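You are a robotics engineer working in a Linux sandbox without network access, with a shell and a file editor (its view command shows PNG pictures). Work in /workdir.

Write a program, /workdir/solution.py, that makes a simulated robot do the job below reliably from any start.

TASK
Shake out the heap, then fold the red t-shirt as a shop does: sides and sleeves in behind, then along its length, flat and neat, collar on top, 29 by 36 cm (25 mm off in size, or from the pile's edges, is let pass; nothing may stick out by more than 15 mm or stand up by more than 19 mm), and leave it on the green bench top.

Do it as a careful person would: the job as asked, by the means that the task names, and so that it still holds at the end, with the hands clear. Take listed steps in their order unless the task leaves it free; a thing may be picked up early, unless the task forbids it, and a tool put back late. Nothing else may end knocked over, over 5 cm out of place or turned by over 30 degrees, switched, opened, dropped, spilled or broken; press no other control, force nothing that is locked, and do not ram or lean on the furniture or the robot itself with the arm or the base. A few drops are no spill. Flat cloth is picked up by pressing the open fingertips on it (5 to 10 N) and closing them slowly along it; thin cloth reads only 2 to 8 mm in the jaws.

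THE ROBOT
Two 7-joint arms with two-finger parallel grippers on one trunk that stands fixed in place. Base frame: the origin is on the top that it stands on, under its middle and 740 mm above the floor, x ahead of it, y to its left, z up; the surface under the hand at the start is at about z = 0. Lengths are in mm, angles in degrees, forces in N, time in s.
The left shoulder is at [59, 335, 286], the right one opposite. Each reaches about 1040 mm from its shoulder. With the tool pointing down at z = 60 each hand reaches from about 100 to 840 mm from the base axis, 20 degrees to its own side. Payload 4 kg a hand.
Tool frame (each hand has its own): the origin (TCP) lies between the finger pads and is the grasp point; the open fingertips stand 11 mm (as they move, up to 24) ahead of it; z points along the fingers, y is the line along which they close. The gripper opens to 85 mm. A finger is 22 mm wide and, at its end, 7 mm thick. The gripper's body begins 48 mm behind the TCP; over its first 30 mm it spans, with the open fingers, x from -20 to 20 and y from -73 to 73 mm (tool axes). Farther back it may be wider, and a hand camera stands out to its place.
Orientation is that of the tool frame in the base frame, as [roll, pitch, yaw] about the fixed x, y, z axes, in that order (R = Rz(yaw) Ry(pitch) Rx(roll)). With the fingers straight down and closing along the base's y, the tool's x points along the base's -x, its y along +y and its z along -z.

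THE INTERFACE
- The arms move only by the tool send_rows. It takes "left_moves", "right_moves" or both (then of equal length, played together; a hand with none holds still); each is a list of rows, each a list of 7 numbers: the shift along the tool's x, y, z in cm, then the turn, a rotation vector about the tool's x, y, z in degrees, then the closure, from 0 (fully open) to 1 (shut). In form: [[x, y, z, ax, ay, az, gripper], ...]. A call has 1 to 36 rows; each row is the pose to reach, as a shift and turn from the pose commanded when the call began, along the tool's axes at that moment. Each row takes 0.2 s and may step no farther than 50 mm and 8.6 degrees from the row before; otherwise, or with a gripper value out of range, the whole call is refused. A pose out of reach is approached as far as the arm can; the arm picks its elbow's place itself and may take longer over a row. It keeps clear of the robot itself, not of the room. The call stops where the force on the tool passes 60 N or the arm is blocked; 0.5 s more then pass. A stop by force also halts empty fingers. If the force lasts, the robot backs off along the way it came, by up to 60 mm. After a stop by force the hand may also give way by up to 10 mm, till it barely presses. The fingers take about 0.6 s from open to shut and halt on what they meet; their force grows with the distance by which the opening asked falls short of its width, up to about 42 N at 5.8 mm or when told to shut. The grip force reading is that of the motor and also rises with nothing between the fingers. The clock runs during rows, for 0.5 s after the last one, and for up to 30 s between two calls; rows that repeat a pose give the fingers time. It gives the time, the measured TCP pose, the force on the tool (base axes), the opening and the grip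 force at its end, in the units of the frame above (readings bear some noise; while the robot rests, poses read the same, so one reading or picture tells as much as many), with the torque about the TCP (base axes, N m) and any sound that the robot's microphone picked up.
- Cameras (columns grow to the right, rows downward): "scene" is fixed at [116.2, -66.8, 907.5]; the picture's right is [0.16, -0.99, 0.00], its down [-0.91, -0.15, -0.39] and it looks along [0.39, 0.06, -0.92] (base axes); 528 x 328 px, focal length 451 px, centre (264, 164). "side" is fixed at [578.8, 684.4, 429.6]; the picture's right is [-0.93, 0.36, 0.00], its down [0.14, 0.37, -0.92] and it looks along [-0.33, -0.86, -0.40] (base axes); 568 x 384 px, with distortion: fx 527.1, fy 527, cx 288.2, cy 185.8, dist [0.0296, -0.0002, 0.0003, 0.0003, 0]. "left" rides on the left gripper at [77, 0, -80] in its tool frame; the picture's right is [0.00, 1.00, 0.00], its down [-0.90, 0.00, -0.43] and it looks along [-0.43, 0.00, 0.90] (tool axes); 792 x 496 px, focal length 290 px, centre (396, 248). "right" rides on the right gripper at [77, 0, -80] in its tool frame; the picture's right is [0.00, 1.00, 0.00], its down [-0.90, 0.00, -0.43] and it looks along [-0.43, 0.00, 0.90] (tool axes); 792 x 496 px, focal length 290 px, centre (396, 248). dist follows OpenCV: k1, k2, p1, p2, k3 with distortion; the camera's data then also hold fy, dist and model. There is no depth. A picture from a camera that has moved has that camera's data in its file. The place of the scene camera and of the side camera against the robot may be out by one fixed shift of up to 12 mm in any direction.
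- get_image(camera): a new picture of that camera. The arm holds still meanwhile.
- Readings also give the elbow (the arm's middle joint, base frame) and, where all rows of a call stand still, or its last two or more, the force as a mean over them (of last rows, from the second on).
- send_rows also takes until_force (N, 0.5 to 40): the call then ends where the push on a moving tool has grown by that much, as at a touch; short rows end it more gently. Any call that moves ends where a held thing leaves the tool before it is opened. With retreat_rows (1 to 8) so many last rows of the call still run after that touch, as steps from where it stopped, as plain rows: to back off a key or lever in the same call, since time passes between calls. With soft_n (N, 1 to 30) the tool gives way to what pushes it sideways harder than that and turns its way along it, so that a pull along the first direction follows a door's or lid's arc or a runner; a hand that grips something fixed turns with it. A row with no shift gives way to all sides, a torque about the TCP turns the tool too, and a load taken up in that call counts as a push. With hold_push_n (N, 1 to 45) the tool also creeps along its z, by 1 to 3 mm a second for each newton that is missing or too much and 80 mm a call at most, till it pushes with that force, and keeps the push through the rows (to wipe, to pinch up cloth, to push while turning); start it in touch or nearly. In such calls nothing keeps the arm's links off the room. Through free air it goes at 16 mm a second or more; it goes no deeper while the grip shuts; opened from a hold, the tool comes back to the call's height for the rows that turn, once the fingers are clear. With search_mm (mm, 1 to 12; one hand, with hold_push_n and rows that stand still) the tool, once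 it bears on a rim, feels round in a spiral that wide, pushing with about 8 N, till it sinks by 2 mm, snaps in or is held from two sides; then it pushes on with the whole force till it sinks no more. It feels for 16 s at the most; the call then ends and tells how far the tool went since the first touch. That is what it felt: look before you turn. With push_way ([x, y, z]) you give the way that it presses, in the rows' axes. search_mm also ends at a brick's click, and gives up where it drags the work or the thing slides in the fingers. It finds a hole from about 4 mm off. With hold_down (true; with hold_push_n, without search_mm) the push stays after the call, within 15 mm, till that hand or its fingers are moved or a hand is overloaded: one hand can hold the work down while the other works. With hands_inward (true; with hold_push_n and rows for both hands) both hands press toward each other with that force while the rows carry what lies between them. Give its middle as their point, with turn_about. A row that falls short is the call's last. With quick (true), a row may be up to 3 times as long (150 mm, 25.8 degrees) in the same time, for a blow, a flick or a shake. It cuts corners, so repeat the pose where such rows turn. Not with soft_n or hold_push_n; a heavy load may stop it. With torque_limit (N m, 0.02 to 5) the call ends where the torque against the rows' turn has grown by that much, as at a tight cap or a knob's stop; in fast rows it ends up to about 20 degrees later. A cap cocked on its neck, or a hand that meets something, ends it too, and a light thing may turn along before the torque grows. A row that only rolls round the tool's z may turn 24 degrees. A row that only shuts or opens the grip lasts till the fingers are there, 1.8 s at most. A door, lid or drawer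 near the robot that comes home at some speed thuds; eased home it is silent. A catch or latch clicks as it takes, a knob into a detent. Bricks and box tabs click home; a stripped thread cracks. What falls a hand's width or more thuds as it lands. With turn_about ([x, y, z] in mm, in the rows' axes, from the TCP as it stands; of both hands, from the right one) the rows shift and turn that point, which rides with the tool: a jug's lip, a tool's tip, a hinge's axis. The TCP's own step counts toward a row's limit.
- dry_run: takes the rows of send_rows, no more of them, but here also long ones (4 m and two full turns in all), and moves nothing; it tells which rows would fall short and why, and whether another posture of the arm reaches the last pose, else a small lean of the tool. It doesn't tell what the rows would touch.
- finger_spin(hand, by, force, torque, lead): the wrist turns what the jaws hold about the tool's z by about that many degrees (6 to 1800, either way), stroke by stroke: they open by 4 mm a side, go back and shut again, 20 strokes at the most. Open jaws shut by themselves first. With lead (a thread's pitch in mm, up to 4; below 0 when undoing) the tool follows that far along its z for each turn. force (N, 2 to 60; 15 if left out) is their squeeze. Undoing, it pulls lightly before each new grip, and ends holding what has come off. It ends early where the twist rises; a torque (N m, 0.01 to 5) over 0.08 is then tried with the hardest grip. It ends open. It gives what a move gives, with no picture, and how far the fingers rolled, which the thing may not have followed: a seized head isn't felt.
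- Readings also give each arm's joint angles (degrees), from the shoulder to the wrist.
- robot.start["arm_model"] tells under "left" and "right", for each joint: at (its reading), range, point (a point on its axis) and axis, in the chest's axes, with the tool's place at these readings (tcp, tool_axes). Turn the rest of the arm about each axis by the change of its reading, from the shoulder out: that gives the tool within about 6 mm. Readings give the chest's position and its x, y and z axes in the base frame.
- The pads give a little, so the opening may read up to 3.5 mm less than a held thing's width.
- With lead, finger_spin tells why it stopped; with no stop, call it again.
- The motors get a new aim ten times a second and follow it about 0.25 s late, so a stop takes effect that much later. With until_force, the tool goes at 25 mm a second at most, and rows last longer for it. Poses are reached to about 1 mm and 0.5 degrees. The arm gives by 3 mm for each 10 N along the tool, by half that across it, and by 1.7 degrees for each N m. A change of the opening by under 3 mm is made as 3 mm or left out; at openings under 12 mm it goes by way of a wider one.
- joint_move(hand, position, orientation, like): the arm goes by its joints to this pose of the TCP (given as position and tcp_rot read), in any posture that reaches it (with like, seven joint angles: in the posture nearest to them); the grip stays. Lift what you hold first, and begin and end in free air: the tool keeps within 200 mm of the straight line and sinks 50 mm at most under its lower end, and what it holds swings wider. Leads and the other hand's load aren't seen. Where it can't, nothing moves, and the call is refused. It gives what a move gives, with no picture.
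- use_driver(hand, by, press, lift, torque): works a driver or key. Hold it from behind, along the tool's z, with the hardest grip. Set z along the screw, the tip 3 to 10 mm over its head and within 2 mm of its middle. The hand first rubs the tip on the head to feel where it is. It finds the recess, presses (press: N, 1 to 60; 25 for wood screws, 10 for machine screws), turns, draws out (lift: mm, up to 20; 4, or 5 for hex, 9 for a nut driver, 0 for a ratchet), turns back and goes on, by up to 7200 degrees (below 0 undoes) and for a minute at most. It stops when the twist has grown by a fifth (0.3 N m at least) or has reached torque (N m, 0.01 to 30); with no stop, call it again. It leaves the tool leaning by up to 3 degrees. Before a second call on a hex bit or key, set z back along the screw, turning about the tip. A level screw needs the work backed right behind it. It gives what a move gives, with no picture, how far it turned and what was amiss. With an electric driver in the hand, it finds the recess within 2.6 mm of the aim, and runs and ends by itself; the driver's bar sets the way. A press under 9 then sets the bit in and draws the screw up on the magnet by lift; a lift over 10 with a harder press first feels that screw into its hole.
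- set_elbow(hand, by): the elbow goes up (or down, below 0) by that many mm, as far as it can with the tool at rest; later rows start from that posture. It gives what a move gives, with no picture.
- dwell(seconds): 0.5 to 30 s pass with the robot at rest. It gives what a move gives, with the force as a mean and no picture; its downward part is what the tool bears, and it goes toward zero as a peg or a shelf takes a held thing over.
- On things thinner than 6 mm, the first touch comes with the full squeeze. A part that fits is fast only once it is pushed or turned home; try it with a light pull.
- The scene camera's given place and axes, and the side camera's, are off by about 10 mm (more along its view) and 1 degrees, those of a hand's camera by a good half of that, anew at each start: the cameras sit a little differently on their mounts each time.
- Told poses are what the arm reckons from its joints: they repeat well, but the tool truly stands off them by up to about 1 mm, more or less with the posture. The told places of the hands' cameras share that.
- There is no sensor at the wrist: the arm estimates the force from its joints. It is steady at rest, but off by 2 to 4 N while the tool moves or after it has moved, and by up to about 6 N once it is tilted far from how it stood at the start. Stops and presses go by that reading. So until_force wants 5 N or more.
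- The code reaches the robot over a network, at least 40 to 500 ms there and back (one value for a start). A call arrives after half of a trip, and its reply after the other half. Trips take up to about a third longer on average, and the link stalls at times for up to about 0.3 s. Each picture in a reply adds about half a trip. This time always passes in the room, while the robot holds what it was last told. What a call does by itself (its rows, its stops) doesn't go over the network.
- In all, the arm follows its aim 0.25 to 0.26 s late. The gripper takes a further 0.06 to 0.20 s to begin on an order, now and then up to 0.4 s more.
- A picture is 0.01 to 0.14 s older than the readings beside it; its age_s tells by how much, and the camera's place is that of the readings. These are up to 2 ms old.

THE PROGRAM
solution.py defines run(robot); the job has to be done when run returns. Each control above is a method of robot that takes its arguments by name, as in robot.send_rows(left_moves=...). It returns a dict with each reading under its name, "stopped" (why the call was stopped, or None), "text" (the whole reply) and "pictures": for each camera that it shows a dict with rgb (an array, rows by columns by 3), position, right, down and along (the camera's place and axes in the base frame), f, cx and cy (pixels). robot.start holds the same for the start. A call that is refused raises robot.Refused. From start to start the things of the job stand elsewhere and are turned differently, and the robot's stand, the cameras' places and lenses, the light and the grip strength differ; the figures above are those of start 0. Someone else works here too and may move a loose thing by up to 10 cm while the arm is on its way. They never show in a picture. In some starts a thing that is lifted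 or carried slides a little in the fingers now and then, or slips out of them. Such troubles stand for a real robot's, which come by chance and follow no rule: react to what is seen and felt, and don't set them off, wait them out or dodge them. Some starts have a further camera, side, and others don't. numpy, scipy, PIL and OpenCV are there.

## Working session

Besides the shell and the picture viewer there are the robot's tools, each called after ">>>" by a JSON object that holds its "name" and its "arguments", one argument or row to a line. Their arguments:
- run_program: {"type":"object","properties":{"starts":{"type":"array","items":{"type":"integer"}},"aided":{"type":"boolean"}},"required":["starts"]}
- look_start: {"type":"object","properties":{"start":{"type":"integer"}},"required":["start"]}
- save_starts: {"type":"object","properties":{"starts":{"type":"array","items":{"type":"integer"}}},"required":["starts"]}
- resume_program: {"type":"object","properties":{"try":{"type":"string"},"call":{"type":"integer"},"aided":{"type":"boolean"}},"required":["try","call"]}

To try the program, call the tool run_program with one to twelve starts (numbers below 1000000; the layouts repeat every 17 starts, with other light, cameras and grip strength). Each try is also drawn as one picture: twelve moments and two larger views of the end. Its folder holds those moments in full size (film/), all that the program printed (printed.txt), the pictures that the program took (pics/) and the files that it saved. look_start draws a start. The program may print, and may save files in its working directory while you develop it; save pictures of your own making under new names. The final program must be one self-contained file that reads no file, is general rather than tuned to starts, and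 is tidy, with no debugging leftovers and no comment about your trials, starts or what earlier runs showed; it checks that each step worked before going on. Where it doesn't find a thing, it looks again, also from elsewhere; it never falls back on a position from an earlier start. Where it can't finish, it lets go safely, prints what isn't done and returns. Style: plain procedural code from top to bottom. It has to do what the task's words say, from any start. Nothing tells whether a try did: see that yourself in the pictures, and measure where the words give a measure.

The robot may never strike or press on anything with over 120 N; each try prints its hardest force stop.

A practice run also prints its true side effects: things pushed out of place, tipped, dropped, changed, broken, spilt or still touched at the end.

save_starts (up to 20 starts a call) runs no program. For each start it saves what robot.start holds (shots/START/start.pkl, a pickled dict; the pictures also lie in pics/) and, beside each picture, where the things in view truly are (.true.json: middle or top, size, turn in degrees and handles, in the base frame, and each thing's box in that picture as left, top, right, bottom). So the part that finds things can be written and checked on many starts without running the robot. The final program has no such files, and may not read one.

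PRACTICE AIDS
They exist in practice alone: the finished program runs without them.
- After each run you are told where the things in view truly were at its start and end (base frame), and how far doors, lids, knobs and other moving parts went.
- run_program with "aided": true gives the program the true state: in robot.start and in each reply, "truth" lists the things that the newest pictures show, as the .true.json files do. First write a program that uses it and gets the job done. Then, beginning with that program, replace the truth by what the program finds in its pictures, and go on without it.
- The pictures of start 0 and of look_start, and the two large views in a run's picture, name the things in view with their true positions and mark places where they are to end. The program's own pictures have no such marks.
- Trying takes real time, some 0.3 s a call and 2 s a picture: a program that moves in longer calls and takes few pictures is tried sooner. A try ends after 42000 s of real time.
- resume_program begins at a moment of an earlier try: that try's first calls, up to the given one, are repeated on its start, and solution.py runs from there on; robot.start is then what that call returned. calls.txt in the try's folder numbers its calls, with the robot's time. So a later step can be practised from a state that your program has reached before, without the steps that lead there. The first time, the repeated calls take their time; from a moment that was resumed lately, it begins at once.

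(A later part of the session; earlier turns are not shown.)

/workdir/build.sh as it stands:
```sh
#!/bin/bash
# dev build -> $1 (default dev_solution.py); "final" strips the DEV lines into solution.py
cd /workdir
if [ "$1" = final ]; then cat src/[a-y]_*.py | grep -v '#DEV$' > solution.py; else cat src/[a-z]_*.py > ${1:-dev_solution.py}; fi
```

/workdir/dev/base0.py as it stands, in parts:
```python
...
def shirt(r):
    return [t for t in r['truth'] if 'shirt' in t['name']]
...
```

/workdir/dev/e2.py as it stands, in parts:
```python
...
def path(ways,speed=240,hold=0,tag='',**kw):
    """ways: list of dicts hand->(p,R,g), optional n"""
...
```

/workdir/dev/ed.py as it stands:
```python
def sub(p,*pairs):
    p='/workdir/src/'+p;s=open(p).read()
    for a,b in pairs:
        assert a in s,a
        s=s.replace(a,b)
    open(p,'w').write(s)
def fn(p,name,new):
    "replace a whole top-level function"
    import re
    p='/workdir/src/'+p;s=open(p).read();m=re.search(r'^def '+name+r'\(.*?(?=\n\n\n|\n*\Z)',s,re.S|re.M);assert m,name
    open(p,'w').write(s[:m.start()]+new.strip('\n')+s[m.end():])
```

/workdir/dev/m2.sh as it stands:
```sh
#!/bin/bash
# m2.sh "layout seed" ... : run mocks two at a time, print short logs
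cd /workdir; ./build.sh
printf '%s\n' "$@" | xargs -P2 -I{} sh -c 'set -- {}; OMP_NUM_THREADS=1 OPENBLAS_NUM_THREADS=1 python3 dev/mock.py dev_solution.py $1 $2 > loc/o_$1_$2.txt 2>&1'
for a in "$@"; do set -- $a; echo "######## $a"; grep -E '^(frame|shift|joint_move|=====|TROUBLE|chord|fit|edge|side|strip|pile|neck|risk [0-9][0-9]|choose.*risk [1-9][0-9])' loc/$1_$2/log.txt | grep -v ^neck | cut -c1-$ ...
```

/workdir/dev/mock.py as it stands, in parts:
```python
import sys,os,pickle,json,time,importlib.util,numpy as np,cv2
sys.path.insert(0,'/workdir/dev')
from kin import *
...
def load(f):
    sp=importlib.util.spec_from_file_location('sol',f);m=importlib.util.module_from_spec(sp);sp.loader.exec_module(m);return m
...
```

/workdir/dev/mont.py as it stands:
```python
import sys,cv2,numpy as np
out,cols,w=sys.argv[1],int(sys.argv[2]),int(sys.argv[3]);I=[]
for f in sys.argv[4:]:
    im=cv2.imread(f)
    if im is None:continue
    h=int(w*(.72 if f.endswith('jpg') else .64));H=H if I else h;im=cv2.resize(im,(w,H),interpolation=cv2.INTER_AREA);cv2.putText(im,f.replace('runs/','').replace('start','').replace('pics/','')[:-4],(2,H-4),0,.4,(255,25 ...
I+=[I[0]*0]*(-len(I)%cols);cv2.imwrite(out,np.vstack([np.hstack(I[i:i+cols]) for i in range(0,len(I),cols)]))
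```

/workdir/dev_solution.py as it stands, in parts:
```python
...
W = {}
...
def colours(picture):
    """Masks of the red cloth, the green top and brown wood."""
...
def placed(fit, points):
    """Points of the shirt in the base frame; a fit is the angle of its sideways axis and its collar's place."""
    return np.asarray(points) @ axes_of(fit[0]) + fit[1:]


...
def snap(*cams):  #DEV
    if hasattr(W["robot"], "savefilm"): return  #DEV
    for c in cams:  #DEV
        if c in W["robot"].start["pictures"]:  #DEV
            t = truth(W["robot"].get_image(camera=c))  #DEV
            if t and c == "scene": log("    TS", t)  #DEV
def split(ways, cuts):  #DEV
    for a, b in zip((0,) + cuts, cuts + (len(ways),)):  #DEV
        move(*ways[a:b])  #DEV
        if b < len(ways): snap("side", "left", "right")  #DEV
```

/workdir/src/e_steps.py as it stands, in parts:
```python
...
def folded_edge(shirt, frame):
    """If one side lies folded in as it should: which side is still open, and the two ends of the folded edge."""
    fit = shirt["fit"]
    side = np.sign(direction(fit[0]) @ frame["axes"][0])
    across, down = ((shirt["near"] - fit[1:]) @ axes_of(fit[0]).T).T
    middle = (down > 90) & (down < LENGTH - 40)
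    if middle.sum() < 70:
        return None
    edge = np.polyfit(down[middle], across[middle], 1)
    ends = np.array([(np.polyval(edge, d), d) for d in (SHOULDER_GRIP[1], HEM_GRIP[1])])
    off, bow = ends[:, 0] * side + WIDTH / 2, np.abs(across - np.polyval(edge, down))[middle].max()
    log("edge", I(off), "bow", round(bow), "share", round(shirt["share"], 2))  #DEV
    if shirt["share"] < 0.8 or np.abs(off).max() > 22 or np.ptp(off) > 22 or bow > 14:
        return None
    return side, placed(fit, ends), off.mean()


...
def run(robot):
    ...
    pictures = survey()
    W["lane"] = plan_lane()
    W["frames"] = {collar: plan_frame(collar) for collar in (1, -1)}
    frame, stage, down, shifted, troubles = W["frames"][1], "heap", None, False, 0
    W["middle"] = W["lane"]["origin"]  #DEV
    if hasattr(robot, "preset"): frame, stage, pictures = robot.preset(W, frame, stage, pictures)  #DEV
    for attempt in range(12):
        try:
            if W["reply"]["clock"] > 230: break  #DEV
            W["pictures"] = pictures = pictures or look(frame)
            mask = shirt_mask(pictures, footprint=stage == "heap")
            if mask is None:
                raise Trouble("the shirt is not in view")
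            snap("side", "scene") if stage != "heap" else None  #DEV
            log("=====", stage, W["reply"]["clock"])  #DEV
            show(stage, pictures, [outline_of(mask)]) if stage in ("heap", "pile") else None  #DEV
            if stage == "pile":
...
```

View /workdir/v/a.png

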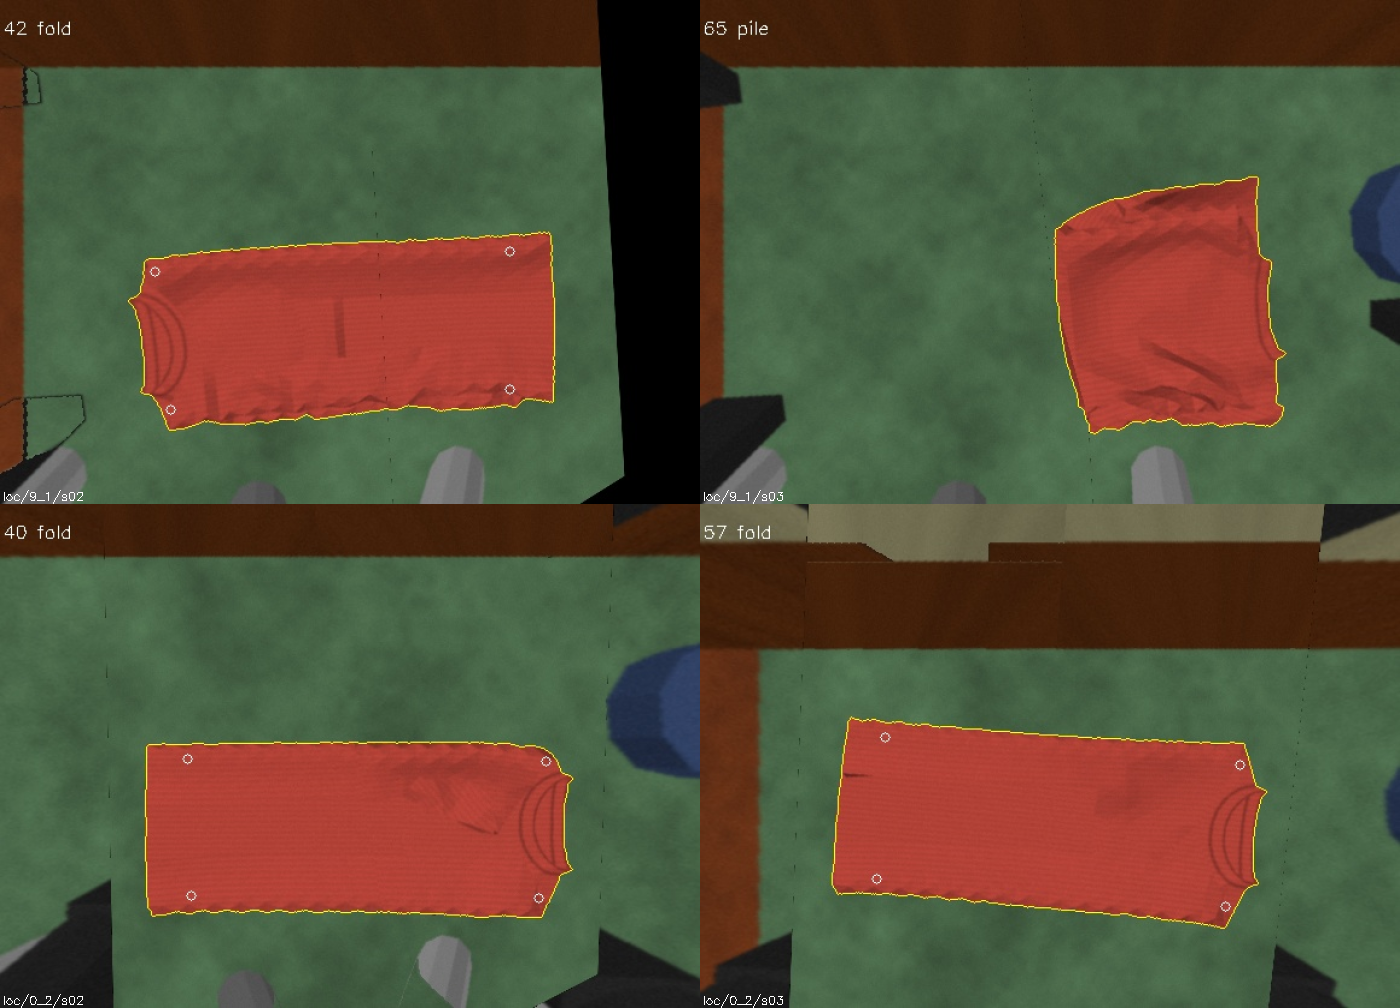

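View /workdir/loc/9_1/film.png

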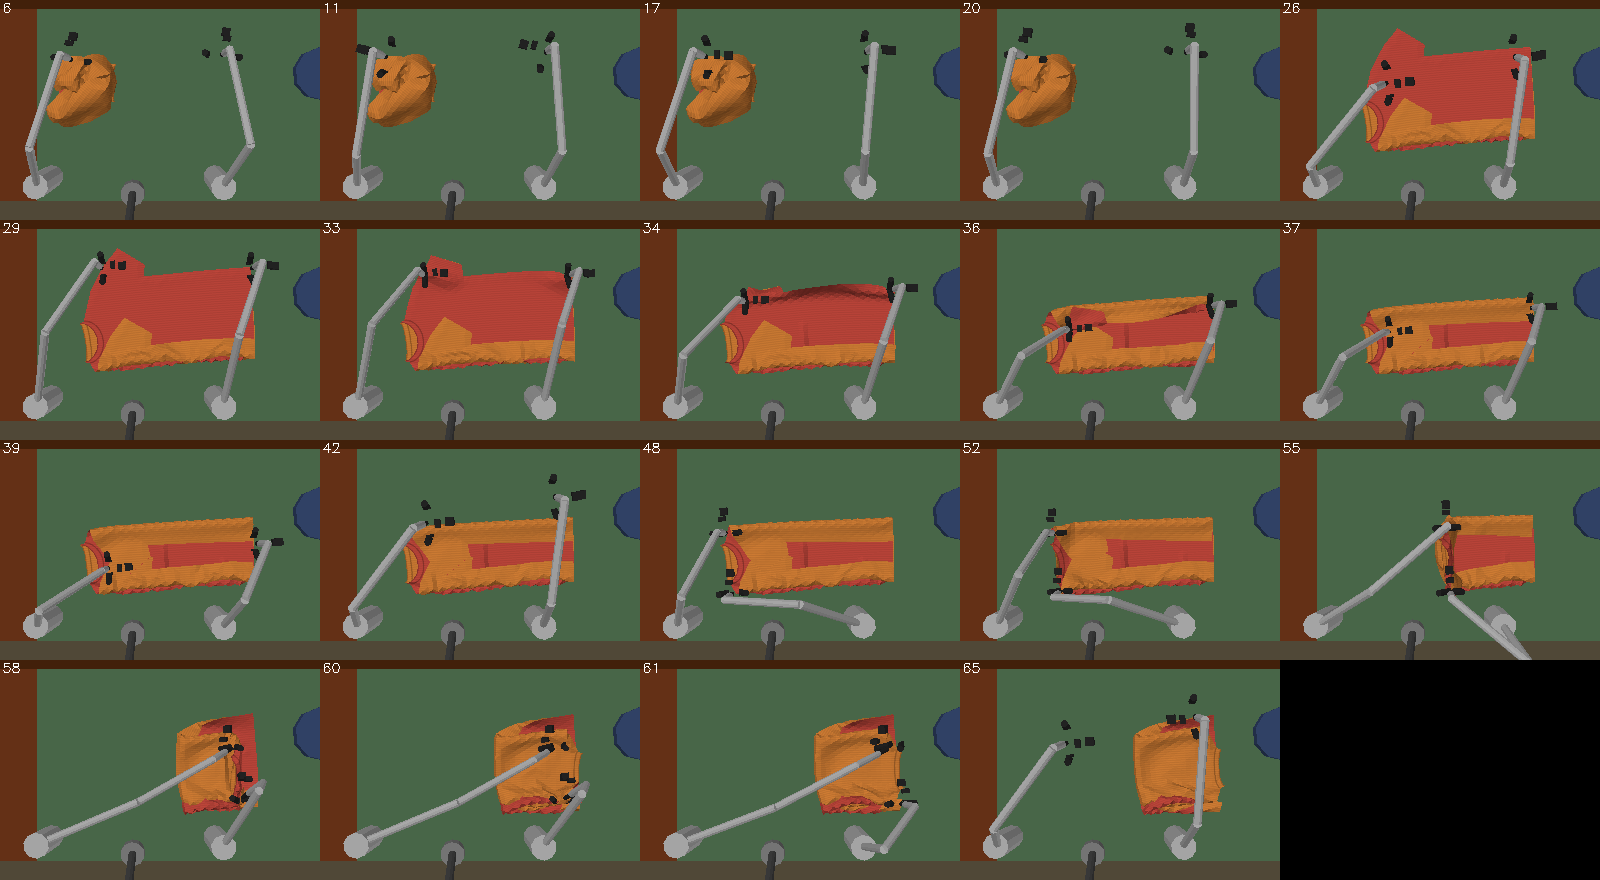

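```bash
cd /workdir && cat > /tmp/e.py <<'EOF'
import sys; sys.path.insert(0,'/workdir/dev')
from ed import *
sub('e_steps.py',
 ('''    if shirt["share"] < 0.8 or''','''    W["hangs"] = W.get("hangs", 0) + 1  #DEV
    if W["hangs"] >= 2 and np.abs(off).max() < 50: return side, placed(fit, ends), off.mean()  #DEV
    if shirt["share"] < 0.8 or'''),
 ('> 230: break','> 190 and stage != "strip" and stage != "pile": break'))
EOF
python3 /tmp/e.py; N=26 dev/m2.sh "0 1" "9 4" "2 6" "5 7"
```

```text
######## 0 1
frame 1 {'cost': 24, 'origin': [170, -172], 'angle': 5, 'depth': 500}
frame -1 {'cost': 31, 'origin': [146, -172], 'angle': 0, 'depth': 550}
===== heap 17.8
chord 361 True
chord 444 True
===== spread 97.0
fit [300, -154, -469] matched 560 of 1020 edge 1368
chord 535 True
chord 502 True
===== spread 178.2
fit [293, -133, -417] matched 770 of 1115 edge 1296
side 1 0.0 0.88 turn 58
side -1 0.0 0.55 turn -57
choose 2 of 4 risk 80 rows 62 left short 39 row 7 at [519, -172, 203, 49, 54, 7, 5] q [49, 68, 24, 2, -22, 117, -95]; left joint 4 0 row 6 at [507, -1
choose 33 of 48 risk 16 rows 80 left room 4 row 53 at [696, 43, 490, 0, 42, 0, 0]; right short 5 row 28 at [188, -488, 110, 122, 42, 1, -1] q [-55, 7,
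TROUBLE the held thing left the tool
188.0 left TORN
clock 191 awake 141 compute 6.8 real 112
######## 9 4
frame 1 {'cost': 24, 'origin': [170, -172], 'angle': 5, 'depth': 500}
frame -1 {'cost': 31, 'origin': [138, -196], 'angle': 0, 'depth': 550}
===== heap 19.9
risk 22 arms -6 row/balls [5, 14, 10] at [500, 450, 360, 90, 85, 0, 0] [290, 334, 300, -72, 0, 0, 0]
chord 441 True
chord 474 True
===== spread 100.3
fit [203, -40, 122] matched 855 of 1010 edge 1212
side 1 0.0 0.0 turn 177
side -1 0.0 0.39 turn -6
===== hung 130.4
fit [138, 499, 69] matched 1290 of 1290 edge 1398
edge [-258, 343] bow 69 share 1.0
side 1 0.87 0.0 turn -159
side -1 1.0 0.0 turn 44
===== hung 159.9
fit [191, 275, 231] matched 1495 of 1545 edge 1644
edge [3, -94] bow 16 share 0.97
side 1 0.0 1.0 turn 169
side -1 1.0 1.0 turn -6
===== hung 184.6
fit [181, 289, 212] matched 1450 of 1450 edge 1536
edge [10, 7] bow 7 share 1.0
===== strip 202.6
strip [692, 291] [16, 4] [6, 25]
choose 4 of 8 risk 14 rows 51 arms 2 row/balls [35, 10, 10] at [414, -334, 129, 0, 0, 0, 0] [183, -331, 127, 0, 0, 0, 0]
clock 239 awake 155 compute 11.5 real 177
######## 2 6
frame 1 {'cost': 24, 'origin': [170, -172], 'angle': 5, 'depth': 500}
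frame -1 {'cost': 31, 'origin': [146, -172], 'angle': 0, 'depth': 550}
===== heap 18.0
chord 367 True
chord 474 True
chord 444 True
chord 468 True
===== spread 158.1
fit [197, 51, 184] matched 835 of 1120 edge 1266
side 1 0.0 0.0 turn -180
side -1 0.0 1.0 turn 9
===== hung 187.1
fit [277, -184, -282] matched 595 of 1080 edge 1566
edge [962, -991] bow 408 share 0.55
side 1 0.0 1.0 turn 79
side -1 0.0 0.2 turn -87
choose 3 of 4 risk 275 rows 88 left short 135 row 41 at [529, -277, 97, -156, 42, 15, 3] q [59, 80, -83, 2, 95, 102, 121]; left joint 6 0 row 16 at [4
choose 45 of 48 risk 25 rows 77 left room 4 row 50 at [696, 47, 490, 0, 42, 0, 0]; right joint 4 2 row 31 at [200, -409, 135, -61, 42, 1, -4]; right r
TROUBLE the held thing left the tool
risk 13 right short 4 row 7 at [91, -420, 161, -79, 60, 0, -1] q [-8, -10, 59, 141, 7, 61, -18]; right joint 4 4 row 7 at [91, -420, 161, -79, 60, 0, 
195.9 right TORN
clock 200 awake 156 compute 6.6 real 126
######## 5 7
frame 1 {'cost': 27, 'origin': [170, -172], 'angle': 5, 'depth': 500}
frame -1 {'cost': 28, 'origin': [202, 128], 'angle': 0, 'depth': 490}
===== heap 18.2
chord 457 True
chord 513 True
===== spread 97.1
fit [184, 119, 185] matched 805 of 1105 edge 1164
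side 1 0.0 0.0 turn 178
side -1 0.88 0.61 turn -1
===== hung 124.0
fit [176, 93, 188] matched 750 of 945 edge 1116
edge [194, 239] bow 6 share 0.79
side 1 0.0 0.0 turn 180
side -1 0.94 0.76 turn 4
===== hung 147.6
fit [187, 14, 166] matched 695 of 920 edge 1008
edge [123, 199] bow 37 share 0.76
side 1 0.0 0.0 turn 161
side -1 0.76 0.91 turn 0
===== hung 172.7
fit [183, 68, 216] matched 940 of 985 edge 1092
edge [170, 179] bow 16 share 0.95
side 1 0.0 0.0 turn 173
side -1 1.0 0.81 turn 1
clock 193 awake 136 compute 7.2 real 147
```

```bash
cd /workdir && grep -E "^#|^stretch|^chord" loc/5_7/log.txt | head -48 | cut -c1-70; cat loc/o_5_7.txt loc/o_0_1.txt loc/o_2_6.txt; python3 dev/mont.py v/a.png 4 400 loc/5_7/s0[1-8].jpg loc/0_1/s0[1-8].jpg
```

```text
#survey:495 rows 29 clock 6.5 dt 6.5 real -0 miss 0  
#survey:500 rows 11 clock 9.4 dt 2.9 real 0 miss 0  
#survey:500 rows 22 clock 14.9 dt 5.5 real 0 miss 0  
#survey:500 rows 11 clock 18.2 dt 3.3 real 0 miss 0  
#travel:748 rows 12 clock 24.0 dt 5.8 real 2 miss 0  
#reach_for:809 rows 8 clock 26.3 dt 2.3 real 0 miss 0  
#pinch:840 rows 15 clock 30.2 dt 3.9 real 5 miss 0  
#carry:737 rows 25 clock 35.9 dt 5.7 real 7 miss 0  
#carry:737 rows 10 clock 38.6 dt 2.7 real 3 miss 0 {'quick': True} 
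#carry:737 rows 17 clock 42.7 dt 4.1 real 5 miss 0  
#reach_for:809 rows 20 clock 47.7 dt 5.0 real 7 miss 0  
#pinch:840 rows 13 clock 51.2 dt 3.5 real 5 miss 0  
chord 457 True
#shake_out:964 rows 8 clock 53.5 dt 2.3 real 2 miss 0  
#shake_out:965 rows 3 clock 54.8 dt 1.3 real 1 miss 0  
#carry:737 rows 26 clock 60.7 dt 5.9 real 6 miss 1  
#carry:737 rows 10 clock 63.4 dt 2.7 real 3 miss 1 {'quick': True} 
#carry:737 rows 17 clock 67.5 dt 4.1 real 4 miss 0  
#reach_for:809 rows 7 clock 69.9 dt 2.4 real 3 miss 0  
#pinch:840 rows 13 clock 73.4 dt 3.5 real 3 miss 0  
chord 513 True
#carry:737 rows 14 clock 76.9 dt 3.5 real 3 miss 0  
#carry:737 rows 1 clock 77.8 dt 0.9 real 1 miss 0  
stretch 533 0.5
#carry:737 rows 1 clock 78.7 dt 0.9 real 1 miss 0  
stretch 563 -1.6
#carry:737 rows 1 clock 79.6 dt 0.9 real 1 miss 0  
stretch 593 -0.9
#carry:737 rows 1 clock 80.5 dt 0.9 real 1 miss 0  
stretch 623 10.6
#carry:737 rows 1 clock 81.4 dt 0.9 real 1 miss 0  
#carry:737 rows 10 clock 84.1 dt 2.7 real 2 miss 0 {'quick': True} 
#shake_out:961 rows 31 clock 91.0 dt 6.9 real 6 miss 0  
#travel:748 rows 10 clock 93.7 dt 2.7 real 2 miss 0  
#reach_for:809 rows 9 clock 100.6 dt 6.9 real 1 miss 0  
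#pinch:840 rows 13 clock 104.3 dt 3.7 real 3 miss 0  
#carry:737 rows 15 clock 108.0 dt 3.7 real 4 miss 0  
#carry:737 rows 10 clock 110.7 dt 2.7 real 3 miss 0 {'quick': True} 
#carry:737 rows 1 clock 111.6 dt 0.9 real 1 miss 0  
stretch 656 -0.4
#carry:737 rows 1 clock 112.5 dt 0.9 real 1 miss 0  
stretch 686 17.5
#hang_by_side:1016 rows 31 clock 119.4 dt 6.9 real 7 miss 0  
#travel:748 rows 11 clock 122.3 dt 2.9 real 0 miss 0  
#reach_for:809 rows 10 clock 127.7 dt 5.4 real 1 miss 0  
#pinch:840 rows 13 clock 131.4 dt 3.7 real 4 miss 1  
#carry:737 rows 15 clock 135.1 dt 3.7 real 4 miss 0  
#carry:737 rows 10 clock 137.8 dt 2.7 real 3 miss 0 {'quick': True} 
27.8 left holds 8 at [-195.0, 618.0, 0.0] spread [240.0, 145.0]
48.8 right holds 10 at [18.0, 14.0, -0.0] spread [78.0, 41.0]
71.0 left holds 4 at [38.0, 674.0, -0.0] spread [36.0, 27.0]
101.9 left holds 7 at [-2.0, 670.0, -0.0] spread [237.0, 21.0]
101.9 right holds 13 at [-38.0, 9.0, -0.0] spread [400.0, 20.0]
129.0 left holds 15 at [21.0, 631.0, 0.0] spread [389.0, 21.0]
129.0 right holds 17 at [-57.0, 10.0, 0.0] spread [494.0, 24.0]
152.6 left holds 14 at [-21.0, 628.0, 0.0] spread [240.0, 42.0]
152.6 right holds 13 at [28.0, 13.0, 0.0] spread [362.0, 41.0]
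177.7 left holds 5 at [140.0, 648.0, -0.0] spread [36.0, 21.0]
177.7 right holds 15 at [47.0, 11.0, -0.0] spread [408.0, 20.0]
clock 193 awake 136 compute 7.2 real 147
27.5 left holds 8 at [61.0, 631.0, 0.0] spread [67.0, 363.0]
46.3 right holds 6 at [-29.0, 20.0, -1.0] spread [96.0, 41.0]
69.9 left holds 9 at [186.0, 630.0, 0.0] spread [48.0, 59.0]
104.6 right holds 6 at [17.0, 10.0, 1.0] spread [77.0, 20.0]
122.4 left holds 3 at [-70.0, 691.0, 0.0] spread [31.0, 10.0]
148.2 right holds 8 at [109.0, 15.0, -1.0] spread [87.0, 41.0]
188.0 left holds 4 at [-102.0, 104.0, 1.0] spread [72.0, 0.0]
188.0 right holds 6 at [83.0, 34.0, -1.0] spread [48.0, 62.0]
188.0 left TORN
clock 191 awake 141 compute 6.8 real 112
26.7 left holds 12 at [-214.0, 320.0, 0.0] spread [58.0, 106.0]
45.1 right holds 5 at [194.0, 13.0, 1.0] spread [97.0, 24.0]
70.8 left holds 6 at [-86.0, 661.0, 0.0] spread [43.0, 187.0]
100.1 right holds 4 at [149.0, 16.0, 0.0] spread [329.0, 24.0]
130.8 left holds 4 at [55.0, 670.0, 0.0] spread [34.0, 49.0]
162.7 left holds 5 at [-245.0, 605.0, 0.0] spread [42.0, 13.0]
162.7 right holds 6 at [-85.0, 20.0, -1.0] spread [252.0, 41.0]
195.9 left holds 6 at [100.0, 107.0, 1.0] spread [96.0, 21.0]
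195.9 right holds 5 at [-108.0, 12.0, -1.0] spread [51.0, 20.0]
195.9 right TORN
clock 200 awake 156 compute 6.6 real 126
```

View /workdir/v/a.png

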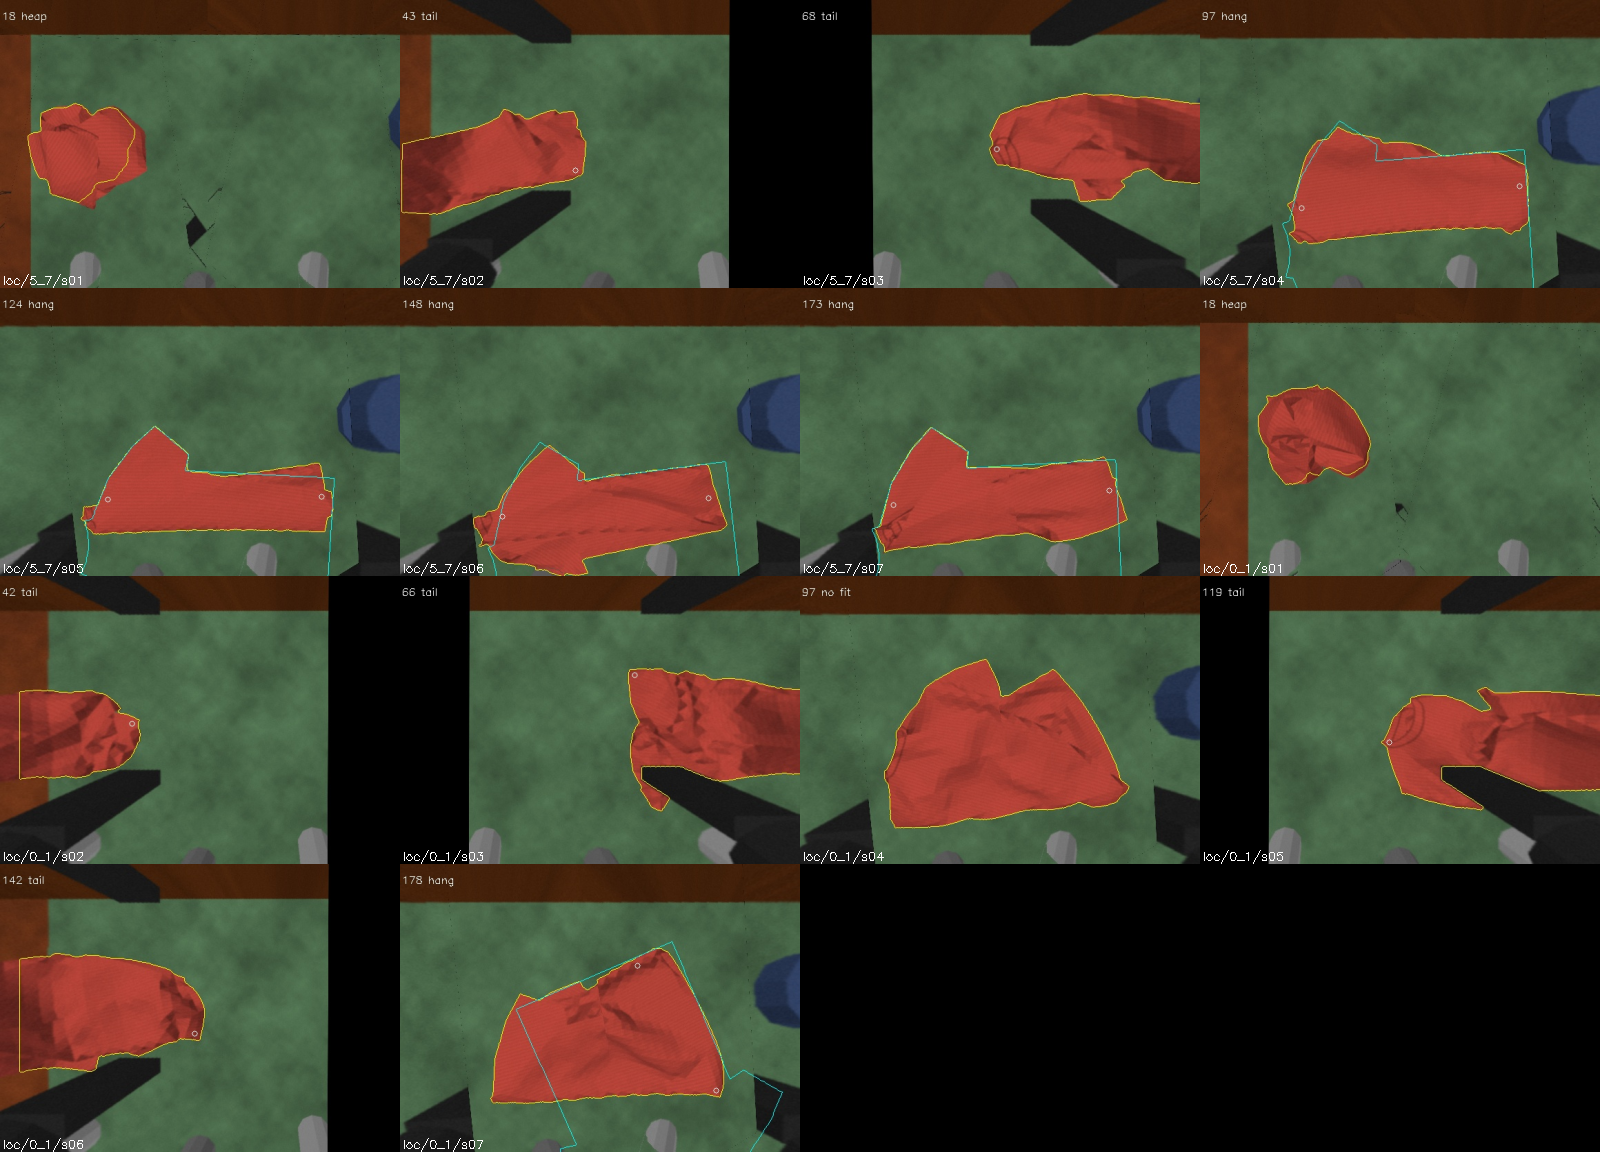

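```bash
cd /workdir && ./build.sh solution.py && cp solution.py dev/wave1.py && python3 -c "import ast;ast.parse(open('solution.py').read())"
```

```text
(no output)
```

>>> {"name": "run_program", "arguments": {
  "starts": [0,2,5,9,11,16],
  "aided": true
}}

```text
start 0: the program crashed; ended at 18 s after 10 calls; force stops 0; side effects: none; picture: runs/008_start0/film.png
truly, at the start (base frame, mm): green bench top top [348.0, -199.0, 0.0], turned 90.0 degrees; red t-shirt middle [428.0, 259.0, 44.0], its own corners (two of the hem, then the upper outer ends) [[520.0, 236.0, 5.0], [411.0, 245.0, 2.0], [548.0, 353.0, 12.0], [472.0, 179.0, 1.0]], the middle of its top edge [335.0, 327.0, 4.0], 12% lying open
truly, at the end (base frame, mm): green bench top top [348.0, -199.0, 0.0], turned 90.0 degrees; red t-shirt middle [428.0, 259.0, 44.0], its own corners (two of the hem, then the upper outer ends) [[520.0, 236.0, 5.0], [411.0, 245.0, 2.0], [548.0, 353.0, 12.0], [472.0, 179.0, 1.0]], the middle of its top edge [335.0, 327.0, 4.0], 12% lying open
Traceback (most recent call last):
  File "solution.py", line 1136, in run
    if hasattr(robot, "preset"): frame, stage, pictures = robot.preset(W, frame, stage, pictures)  #DEV
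                                                          ~~~~~~~~~~~~^^^^^^^^^^^^^^^^^^^^^^^^^^^
TypeError: Robot.__getattr__.<locals>.call() takes 0 positional arguments but 4 were given

start 2: the program crashed; ended at 17 s after 10 calls; force stops 0; side effects: none; picture: runs/008_start2/film.png
truly, at the start (base frame, mm): green bench top top [348.0, -199.0, 0.0], turned 90.0 degrees; red t-shirt middle [524.0, 241.0, 44.0], its own corners (two of the hem, then the upper outer ends) [[617.0, 224.0, 5.0], [508.0, 226.0, 2.0], [636.0, 343.0, 12.0], [573.0, 165.0, 1.0]], the middle of its top edge [426.0, 303.0, 4.0], 12% lying open
truly, at the end (base frame, mm): green bench top top [348.0, -199.0, 0.0], turned 90.0 degrees; red t-shirt middle [524.0, 241.0, 44.0], its own corners (two of the hem, then the upper outer ends) [[617.0, 224.0, 5.0], [508.0, 226.0, 2.0], [636.0, 343.0, 12.0], [573.0, 165.0, 1.0]], the middle of its top edge [426.0, 303.0, 4.0], 12% lying open
Traceback (most recent call last):
  File "solution.py", line 1136, in run
    if hasattr(robot, "preset"): frame, stage, pictures = robot.preset(W, frame, stage, pictures)  #DEV
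                                                          ~~~~~~~~~~~~^^^^^^^^^^^^^^^^^^^^^^^^^^^
TypeError: Robot.__getattr__.<locals>.call() takes 0 positional arguments but 4 were given

start 5: the program crashed; ended at 19 s after 10 calls; force stops 0; side effects: none; picture: runs/008_start5/film.png
truly, at the start (base frame, mm): green bench top top [348.0, -149.0, 0.0], turned 90.0 degrees; red t-shirt middle [405.0, 314.0, 44.0], its own corners (two of the hem, then the upper outer ends) [[500.0, 308.0, 5.0], [392.0, 296.0, 2.0], [505.0, 428.0, 12.0], [464.0, 243.0, 1.0]], the middle of its top edge [301.0, 363.0, 4.0], 12% lying open; twine spool middle [588.0, 625.0, 39.0], turned 90.0 degrees; red tape gun middle [257.0, 619.0, 29.0], turned 10.0 degrees
truly, at the end (base frame, mm): green bench top top [348.0, -149.0, 0.0], turned 90.0 degrees; red t-shirt middle [405.0, 314.0, 44.0], its own corners (two of the hem, then the upper outer ends) [[500.0, 308.0, 5.0], [392.0, 296.0, 2.0], [505.0, 428.0, 12.0], [464.0, 243.0, 1.0]], the middle of its top edge [301.0, 363.0, 4.0], 12% lying open
Traceback (most recent call last):
  File "solution.py", line 1136, in run
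    if hasattr(robot, "preset"): frame, stage, pictures = robot.preset(W, frame, stage, pictures)  #DEV
                                                          ~~~~~~~~~~~~^^^^^^^^^^^^^^^^^^^^^^^^^^^
TypeError: Robot.__getattr__.<locals>.call() takes 0 positional arguments but 4 were given

start 9: the program crashed; ended at 19 s after 11 calls; force stops 0; side effects: none; picture: runs/008_start9/film.png
truly, at the start (base frame, mm): green bench top top [348.0, -249.0, 0.0], turned 90.0 degrees; red t-shirt middle [419.0, 195.0, 44.0], its own corners (two of the hem, then the upper outer ends) [[511.0, 216.0, 5.0], [411.0, 174.0, 2.0], [481.0, 333.0, 12.0], [496.0, 145.0, 1.0]], the middle of its top edge [305.0, 212.0, 4.0], 12% lying open
truly, at the end (base frame, mm): green bench top top [348.0, -249.0, 0.0], turned 90.0 degrees; red t-shirt middle [419.0, 195.0, 44.0], its own corners (two of the hem, then the upper outer ends) [[511.0, 216.0, 5.0], [411.0, 174.0, 2.0], [481.0, 333.0, 12.0], [496.0, 145.0, 1.0]], the middle of its top edge [305.0, 212.0, 4.0], 12% lying open; twine spool middle [588.0, 525.0, 39.0], turned 90.0 degrees
Traceback (most recent call last):
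  File "solution.py", line 1136, in run
    if hasattr(robot, "preset"): frame, stage, pictures = robot.preset(W, frame, stage, pictures)  #DEV
                                                          ~~~~~~~~~~~~^^^^^^^^^^^^^^^^^^^^^^^^^^^
TypeError: Robot.__getattr__.<locals>.call() takes 0 positional arguments but 4 were given

start 11: the program crashed; ended at 18 s after 10 calls; force stops 0; side effects: none; picture: runs/008_start11/film.png
truly, at the start (base frame, mm): green bench top top [348.0, -199.0, 0.0], turned 90.0 degrees; red t-shirt middle [526.0, 229.0, 44.0], its own corners (two of the hem, then the upper outer ends) [[620.0, 236.0, 4.0], [515.0, 209.0, 2.0], [608.0, 356.0, 12.0], [594.0, 167.0, 1.0]], the middle of its top edge [415.0, 262.0, 4.0], 12% lying open
truly, at the end (base frame, mm): green bench top top [348.0, -199.0, 0.0], turned 90.0 degrees; red t-shirt middle [526.0, 229.0, 44.0], its own corners (two of the hem, then the upper outer ends) [[620.0, 236.0, 4.0], [515.0, 209.0, 2.0], [608.0, 356.0, 12.0], [594.0, 167.0, 1.0]], the middle of its top edge [415.0, 262.0, 4.0], 12% lying open; twine spool middle [588.0, 575.0, 39.0], turned 90.0 degrees
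Traceback (most recent call last):
  File "solution.py", line 1136, in run
    if hasattr(robot, "preset"): frame, stage, pictures = robot.preset(W, frame, stage, pictures)  #DEV
                                                          ~~~~~~~~~~~~^^^^^^^^^^^^^^^^^^^^^^^^^^^
TypeError: Robot.__getattr__.<locals>.call() takes 0 positional arguments but 4 were given

start 16: the program crashed; ended at 19 s after 10 calls; force stops 0; side effects: none; picture: runs/008_start16/film.png
truly, at the start (base frame, mm): green bench top top [298.0, -199.0, 0.0], turned 90.0 degrees; red t-shirt middle [415.0, 226.0, 44.0], its own corners (two of the hem, then the upper outer ends) [[500.0, 268.0, 5.0], [412.0, 204.0, 2.0], [443.0, 375.0, 12.0], [501.0, 195.0, 1.0]], the middle of its top edge [300.0, 216.0, 4.0], 12% lying open
truly, at the end (base frame, mm): green bench top top [298.0, -199.0, 0.0], turned 90.0 degrees; red t-shirt middle [415.0, 226.0, 44.0], its own corners (two of the hem, then the upper outer ends) [[500.0, 268.0, 5.0], [412.0, 204.0, 2.0], [443.0, 375.0, 12.0], [501.0, 195.0, 1.0]], the middle of its top edge [300.0, 216.0, 4.0], 12% lying open
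Traceback (most recent call last):
  File "solution.py", line 1136, in run
    if hasattr(robot, "preset"): frame, stage, pictures = robot.preset(W, frame, stage, pictures)  #DEV
                                                          ~~~~~~~~~~~~^^^^^^^^^^^^^^^^^^^^^^^^^^^
TypeError: Robot.__getattr__.<locals>.call() takes 0 positional arguments but 4 were given
```

```bash
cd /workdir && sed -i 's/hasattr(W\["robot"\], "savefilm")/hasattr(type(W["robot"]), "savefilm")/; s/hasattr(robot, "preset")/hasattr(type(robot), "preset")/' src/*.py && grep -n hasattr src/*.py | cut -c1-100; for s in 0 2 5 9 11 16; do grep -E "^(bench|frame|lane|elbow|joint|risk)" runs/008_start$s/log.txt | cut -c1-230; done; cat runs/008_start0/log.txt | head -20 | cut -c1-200
```

```text
src/e_steps.py:251:    if hasattr(type(robot), "preset"): frame, stage, pictures = robot.preset(W, f
src/z_dev.py:41:    if hasattr(type(W["robot"]), "savefilm"): return  #DEV
bench [87.23, -833.09, 470.05, -1187.77, 196.15, 5.95, -3.55, 0.94, 0.42, -1.41, 2.28, 1.65, 22.76, -0.07, 0.74, -0.55, 1.46] [176 617  27  22] 1.37
lane [(73, [420, -80]), (73, [460, -60]), (117, [400, -160]), (123, [340, -100]), (113, [320, -60])]
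frame 1 {'cost': 12, 'origin': [274, -160], 'angle': 27, 'depth': 590}
frame -1 {'cost': 31, 'origin': [274, -160], 'angle': 27, 'depth': 590}
bench [3.65, 97.95, 677.24, -720.43, 46.77, 1.56, -8.06, 5.05, 12.77, -0.42, 0.04, -14.84, 8.86, 298.52, 2.44, -2.71, -0.04] [ 81 135  19 156] 2.77
lane [(176, [420, -20]), (174, [420, -20]), (173, [420, -20]), (173, [420, -20]), (174, [420, -20])]
frame 1 {'cost': 240, 'origin': [194, -232], 'angle': 4, 'depth': 440}
frame -1 {'cost': 215, 'origin': [170, -196], 'angle': -1, 'depth': 450}
bench [-0.28, -209.86, 812.88, -780.94, 1113.0, -0.28, -0.11, 0.35, 0.13, -0.15, 0.02, -0.85, -5.88, -0.4, 0.55, 0.36, -0.02] [ 27  21 174  17] 1.99
lane [(28, [420, 0]), (28, [420, 0]), (28, [420, 0]), (28, [420, 0]), (28, [420, 0])]
frame 1 {'cost': 14, 'origin': [258, 20], 'angle': 0, 'depth': 510}
frame -1 {'cost': 13, 'origin': [162, 176], 'angle': -5, 'depth': 580}
elbow right [-16, 26, -23, 84, 10, 72, -9] [-4, 24, -5, 84, 2, 72, -2] 8.1
bench [0.03, -171.32, 740.46, -894.06, 393.67, -1.37, 6.88, -3.58, -0.52, 0.16, 0.21, -9.06, 2.18, 2.76, -0.34, -0.33, -0.19] [ 31 668 121 644] 1.39
lane [(42, [420, 0]), (42, [420, 0]), (42, [420, 0]), (42, [420, 0]), (42, [420, 0])]
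frame 1 {'cost': 23, 'origin': [170, -160], 'angle': 0, 'depth': 530}
frame -1 {'cost': 30, 'origin': [138, -184], 'angle': 0, 'depth': 560}
bench [-1.46, -186.17, 783.66, -816.14, 439.03, 16.54, -16.2, -1.53, 0.01, 0.04, 1.5, -7.96, 3.9, 8.02, 0.98, -0.19, 0.66] [ 29  28 178 300] 1.68
lane [(39, [420, 0]), (39, [420, 0]), (39, [420, 0]), (39, [420, 0]), (39, [420, 0])]
frame 1 {'cost': 19, 'origin': [250, 32], 'angle': -1, 'depth': 490}
frame -1 {'cost': 20, 'origin': [250, 56], 'angle': -1, 'depth': 490}
bench [0.09, -177.05, 1106.53, -825.77, 444.02, 5.75, 1.69, 1.65, 0.04, 0.52, -0.83, -0.72, -2.99, -2.53, 0.13, 0.01, 0.09] [ 36  23 184 550] 1.31
lane [(36, [420, 0]), (36, [420, 0]), (36, [420, 0]), (36, [420, 0]), (36, [420, 0])]
frame 1 {'cost': 2, 'origin': [266, 20], 'angle': 0, 'depth': 590}
frame -1 {'cost': 2, 'origin': [266, -28], 'angle': 0, 'depth': 590}
perch {'left': array([522.85964392, 248.4853565 ]), 'right': array([ 530. , -329.9])}
#survey:495 rows 27 clock 6.1 dt 6.1 real -0 miss 0  
    l [523, 248, 250, -5, 85, 0, 0] F [-0.1, 3.8, -0.7] w 85.3 q [6, 24, -6, 84, 2, 72, -7]
    r [530, -330, 250, -5, 85, 0, 0] F [0.0, -1.1, 0.8] w 85.3 q [-3, 24, -4, 84, 2, 72, -7]
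    T [[520, 236, 5], [411, 245, 2], [548, 353, 12], [472, 179, 1]] [335, 327, 4] 0.12 144.0
#survey:500 rows 11 clock 8.9 dt 2.8 real 11 miss 1  
    l [523, 248, 380, 75, 85, 0, 0] F [-0.1, 2.8, -0.7] w 85.3 q [16, 22, 11, 64, -4, 94, -82]
    r [530, -330, 380, 75, 85, 0, 0] F [-0.1, -0.3, 0.1] w 85.3 q [-12, 23, -20, 63, 8, 95, 69]
    T [[520, 236, 5], [411, 245, 2], [548, 353, 12], [472, 179, 1]] [335, 327, 4] 0.12 144.0
#survey:500 rows 22 clock 14.3 dt 5.4 real 17 miss 0  
    l [523, 248, 380, -85, 85, 0, 0] F [-1.0, 3.2, 1.0] w 85.3 q [-2, 23, -20, 63, 8, 95, 69]
    r [530, -330, 380, -85, 85, 0, 0] F [-0.6, -0.4, 0.6] w 85.3 q [6, 22, 11, 64, -4, 94, -82]
    T [[520, 236, 5], [411, 245, 2], [548, 353, 12], [472, 179, 1]] [335, 327, 4] 0.12 144.0
#survey:500 rows 11 clock 17.5 dt 3.2 real 14 miss 1  
    l [523, 248, 380, -5, 85, 0, 0] F [0.6, 1.2, 0.0] w 85.3 q [7, 22, -4, 64, 1, 94, -6]
    r [530, -330, 380, -5, 85, 0, 0] F [0.2, -0.6, 1.5] w 85.3 q [-2, 22, -4, 64, 1, 94, -6]
    T [[520, 236, 5], [411, 245, 2], [548, 353, 12], [472, 179, 1]] [335, 327, 4] 0.12 144.0
bench [87.23, -833.09, 470.05, -1187.77, 196.15, 5.95, -3.55, 0.94, 0.42, -1.41, 2.28, 1.65, 22.76, -0.07, 0.74, -0.55, 1.46] [176 617  27  22] 1.37
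lane [(73, [420, -80]), (73, [460, -60]), (117, [400, -160]), (123, [340, -100]), (113, [320, -60])]
frame 1 {'cost': 12, 'origin': [274, -160], 'angle': 27, 'depth': 590}
```

```bash
cd /workdir && ls runs/008_start0/pics | head -30; cat dev/rect.py; cat > dev/t8.py <<'EOF'
import sys,glob,json,numpy as np,cv2,pickle
sys.path.insert(0,'/workdir/dev')
from mock import load
S=load('/workdir/dev_solution.py')
def pics(run):
    out=[]
    for f in sorted(glob.glob(f'/workdir/runs/{run}/pics/*.png')):
        n=f[:-4].split('_')[-1]
        d=json.load(open(f[:-4]+'.json'));d={k:(np.array(v) if isinstance(v,list) else v) for k,v in d.items()}
        d['rgb']=cv2.imread(f)[:,:,::-1].copy();d['name']=n;d['file']=f;out.append(d)
    return out
if __name__=='__main__':
    ims=[]
    for run in sys.argv[1:]:
        S.W.update(cast={},fix={})
        P=[p for p in pics(run) if p['name'] in S.HANDS][:8]
        for p in P:
            c,g,w=S.colours(p);im=p['rgb'].copy();m=cv2.morphologyEx(g.astype(np.uint8),cv2.MORPH_GRADIENT,np.ones((3,3)))>0;im[m]=255,255,0
            ims.append(cv2.resize(im,(396,248),interpolation=cv2.INTER_AREA))
        print(run,S.W['cast'])
    cv2.imwrite('/workdir/v/a.png',np.vstack([np.hstack(ims[i:i+4]) for i in range(0,len(ims),4)])[:,:,::-1])
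EOF
./build.sh; python3 dev/t8.py 008_start0 008_start2 008_start16
```

```text
000_left.json
000_left.png
000_right.json
000_right.png
000_scene.json
000_scene.png
000_side.json
000_side.png
004_left.json
004_left.png
005_right.json
005_right.png
008_left.json
008_left.png
009_right.json
009_right.png
011_left.json
011_left.png
012_right.json
012_right.png
import sys,json,cv2,numpy as np,glob
def load(f):
    c=json.load(open(f.replace('.png','.json')));c={k:np.array(v) if isinstance(v,list) else v for k,v in c.items()};c['rgb']=cv2.imread(f)[:,:,::-1];return c
def rect(c,x0=50,x1=750,y0=-500,y1=450,s=1,z=2):
    X,Y=np.meshgrid(np.arange(x1,x0,-s),np.arange(y1,y0,-s),indexing='ij');d=np.stack([X,Y,X*0+z],-1)-c['position'];w=np.maximum(d@c['along'],1)
    im=cv2.remap(np.ascontiguousarray(c['rgb']),np.float32(c['cx']+c['f']*(d@c['right'])/w-.5),np.float32(c['cy']+c['f']*(d@c['down'])/w-.5),cv2.INTER_CUBIC)
    for x in range(-1000,1000,100):
        cv2.putText(im,str(x),(0,int((x1-x)/s)),0,.35,(255,255,255));cv2.putText(im,str(x),(int((y1-x)/s),10),0,.35,(255,255,255))
        for y in range(-1000,1000,100):cv2.circle(im,(int((y1-y)/s),int((x1-x)/s)),1,(255,255,255))
    return im
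if __name__=='__main__':
    I=[rect(load(f)) for f in sys.argv[2:]];I+=[I[0]*0]*(len(I)%2)
    cv2.imwrite(sys.argv[1],np.vstack([np.hstack(I[i:i+2]) for i in range(0,len(I),2)])[:,:,::-1])
008_start0 {'left': (np.float32(-0.18549344), np.float32(-0.33573365)), 'right': (np.float32(-0.15264316), np.float32(-0.34817916))}
008_start2 {'left': (np.float32(-0.20212132), np.float32(-0.26617193)), 'right': (np.float32(-0.2354317), np.float32(-0.2617339))}
008_start16 {'left': (np.float32(-0.25488487), np.float32(-0.2564397)), 'right': (np.float32(-0.25227246), np.float32(-0.2213268))}
```

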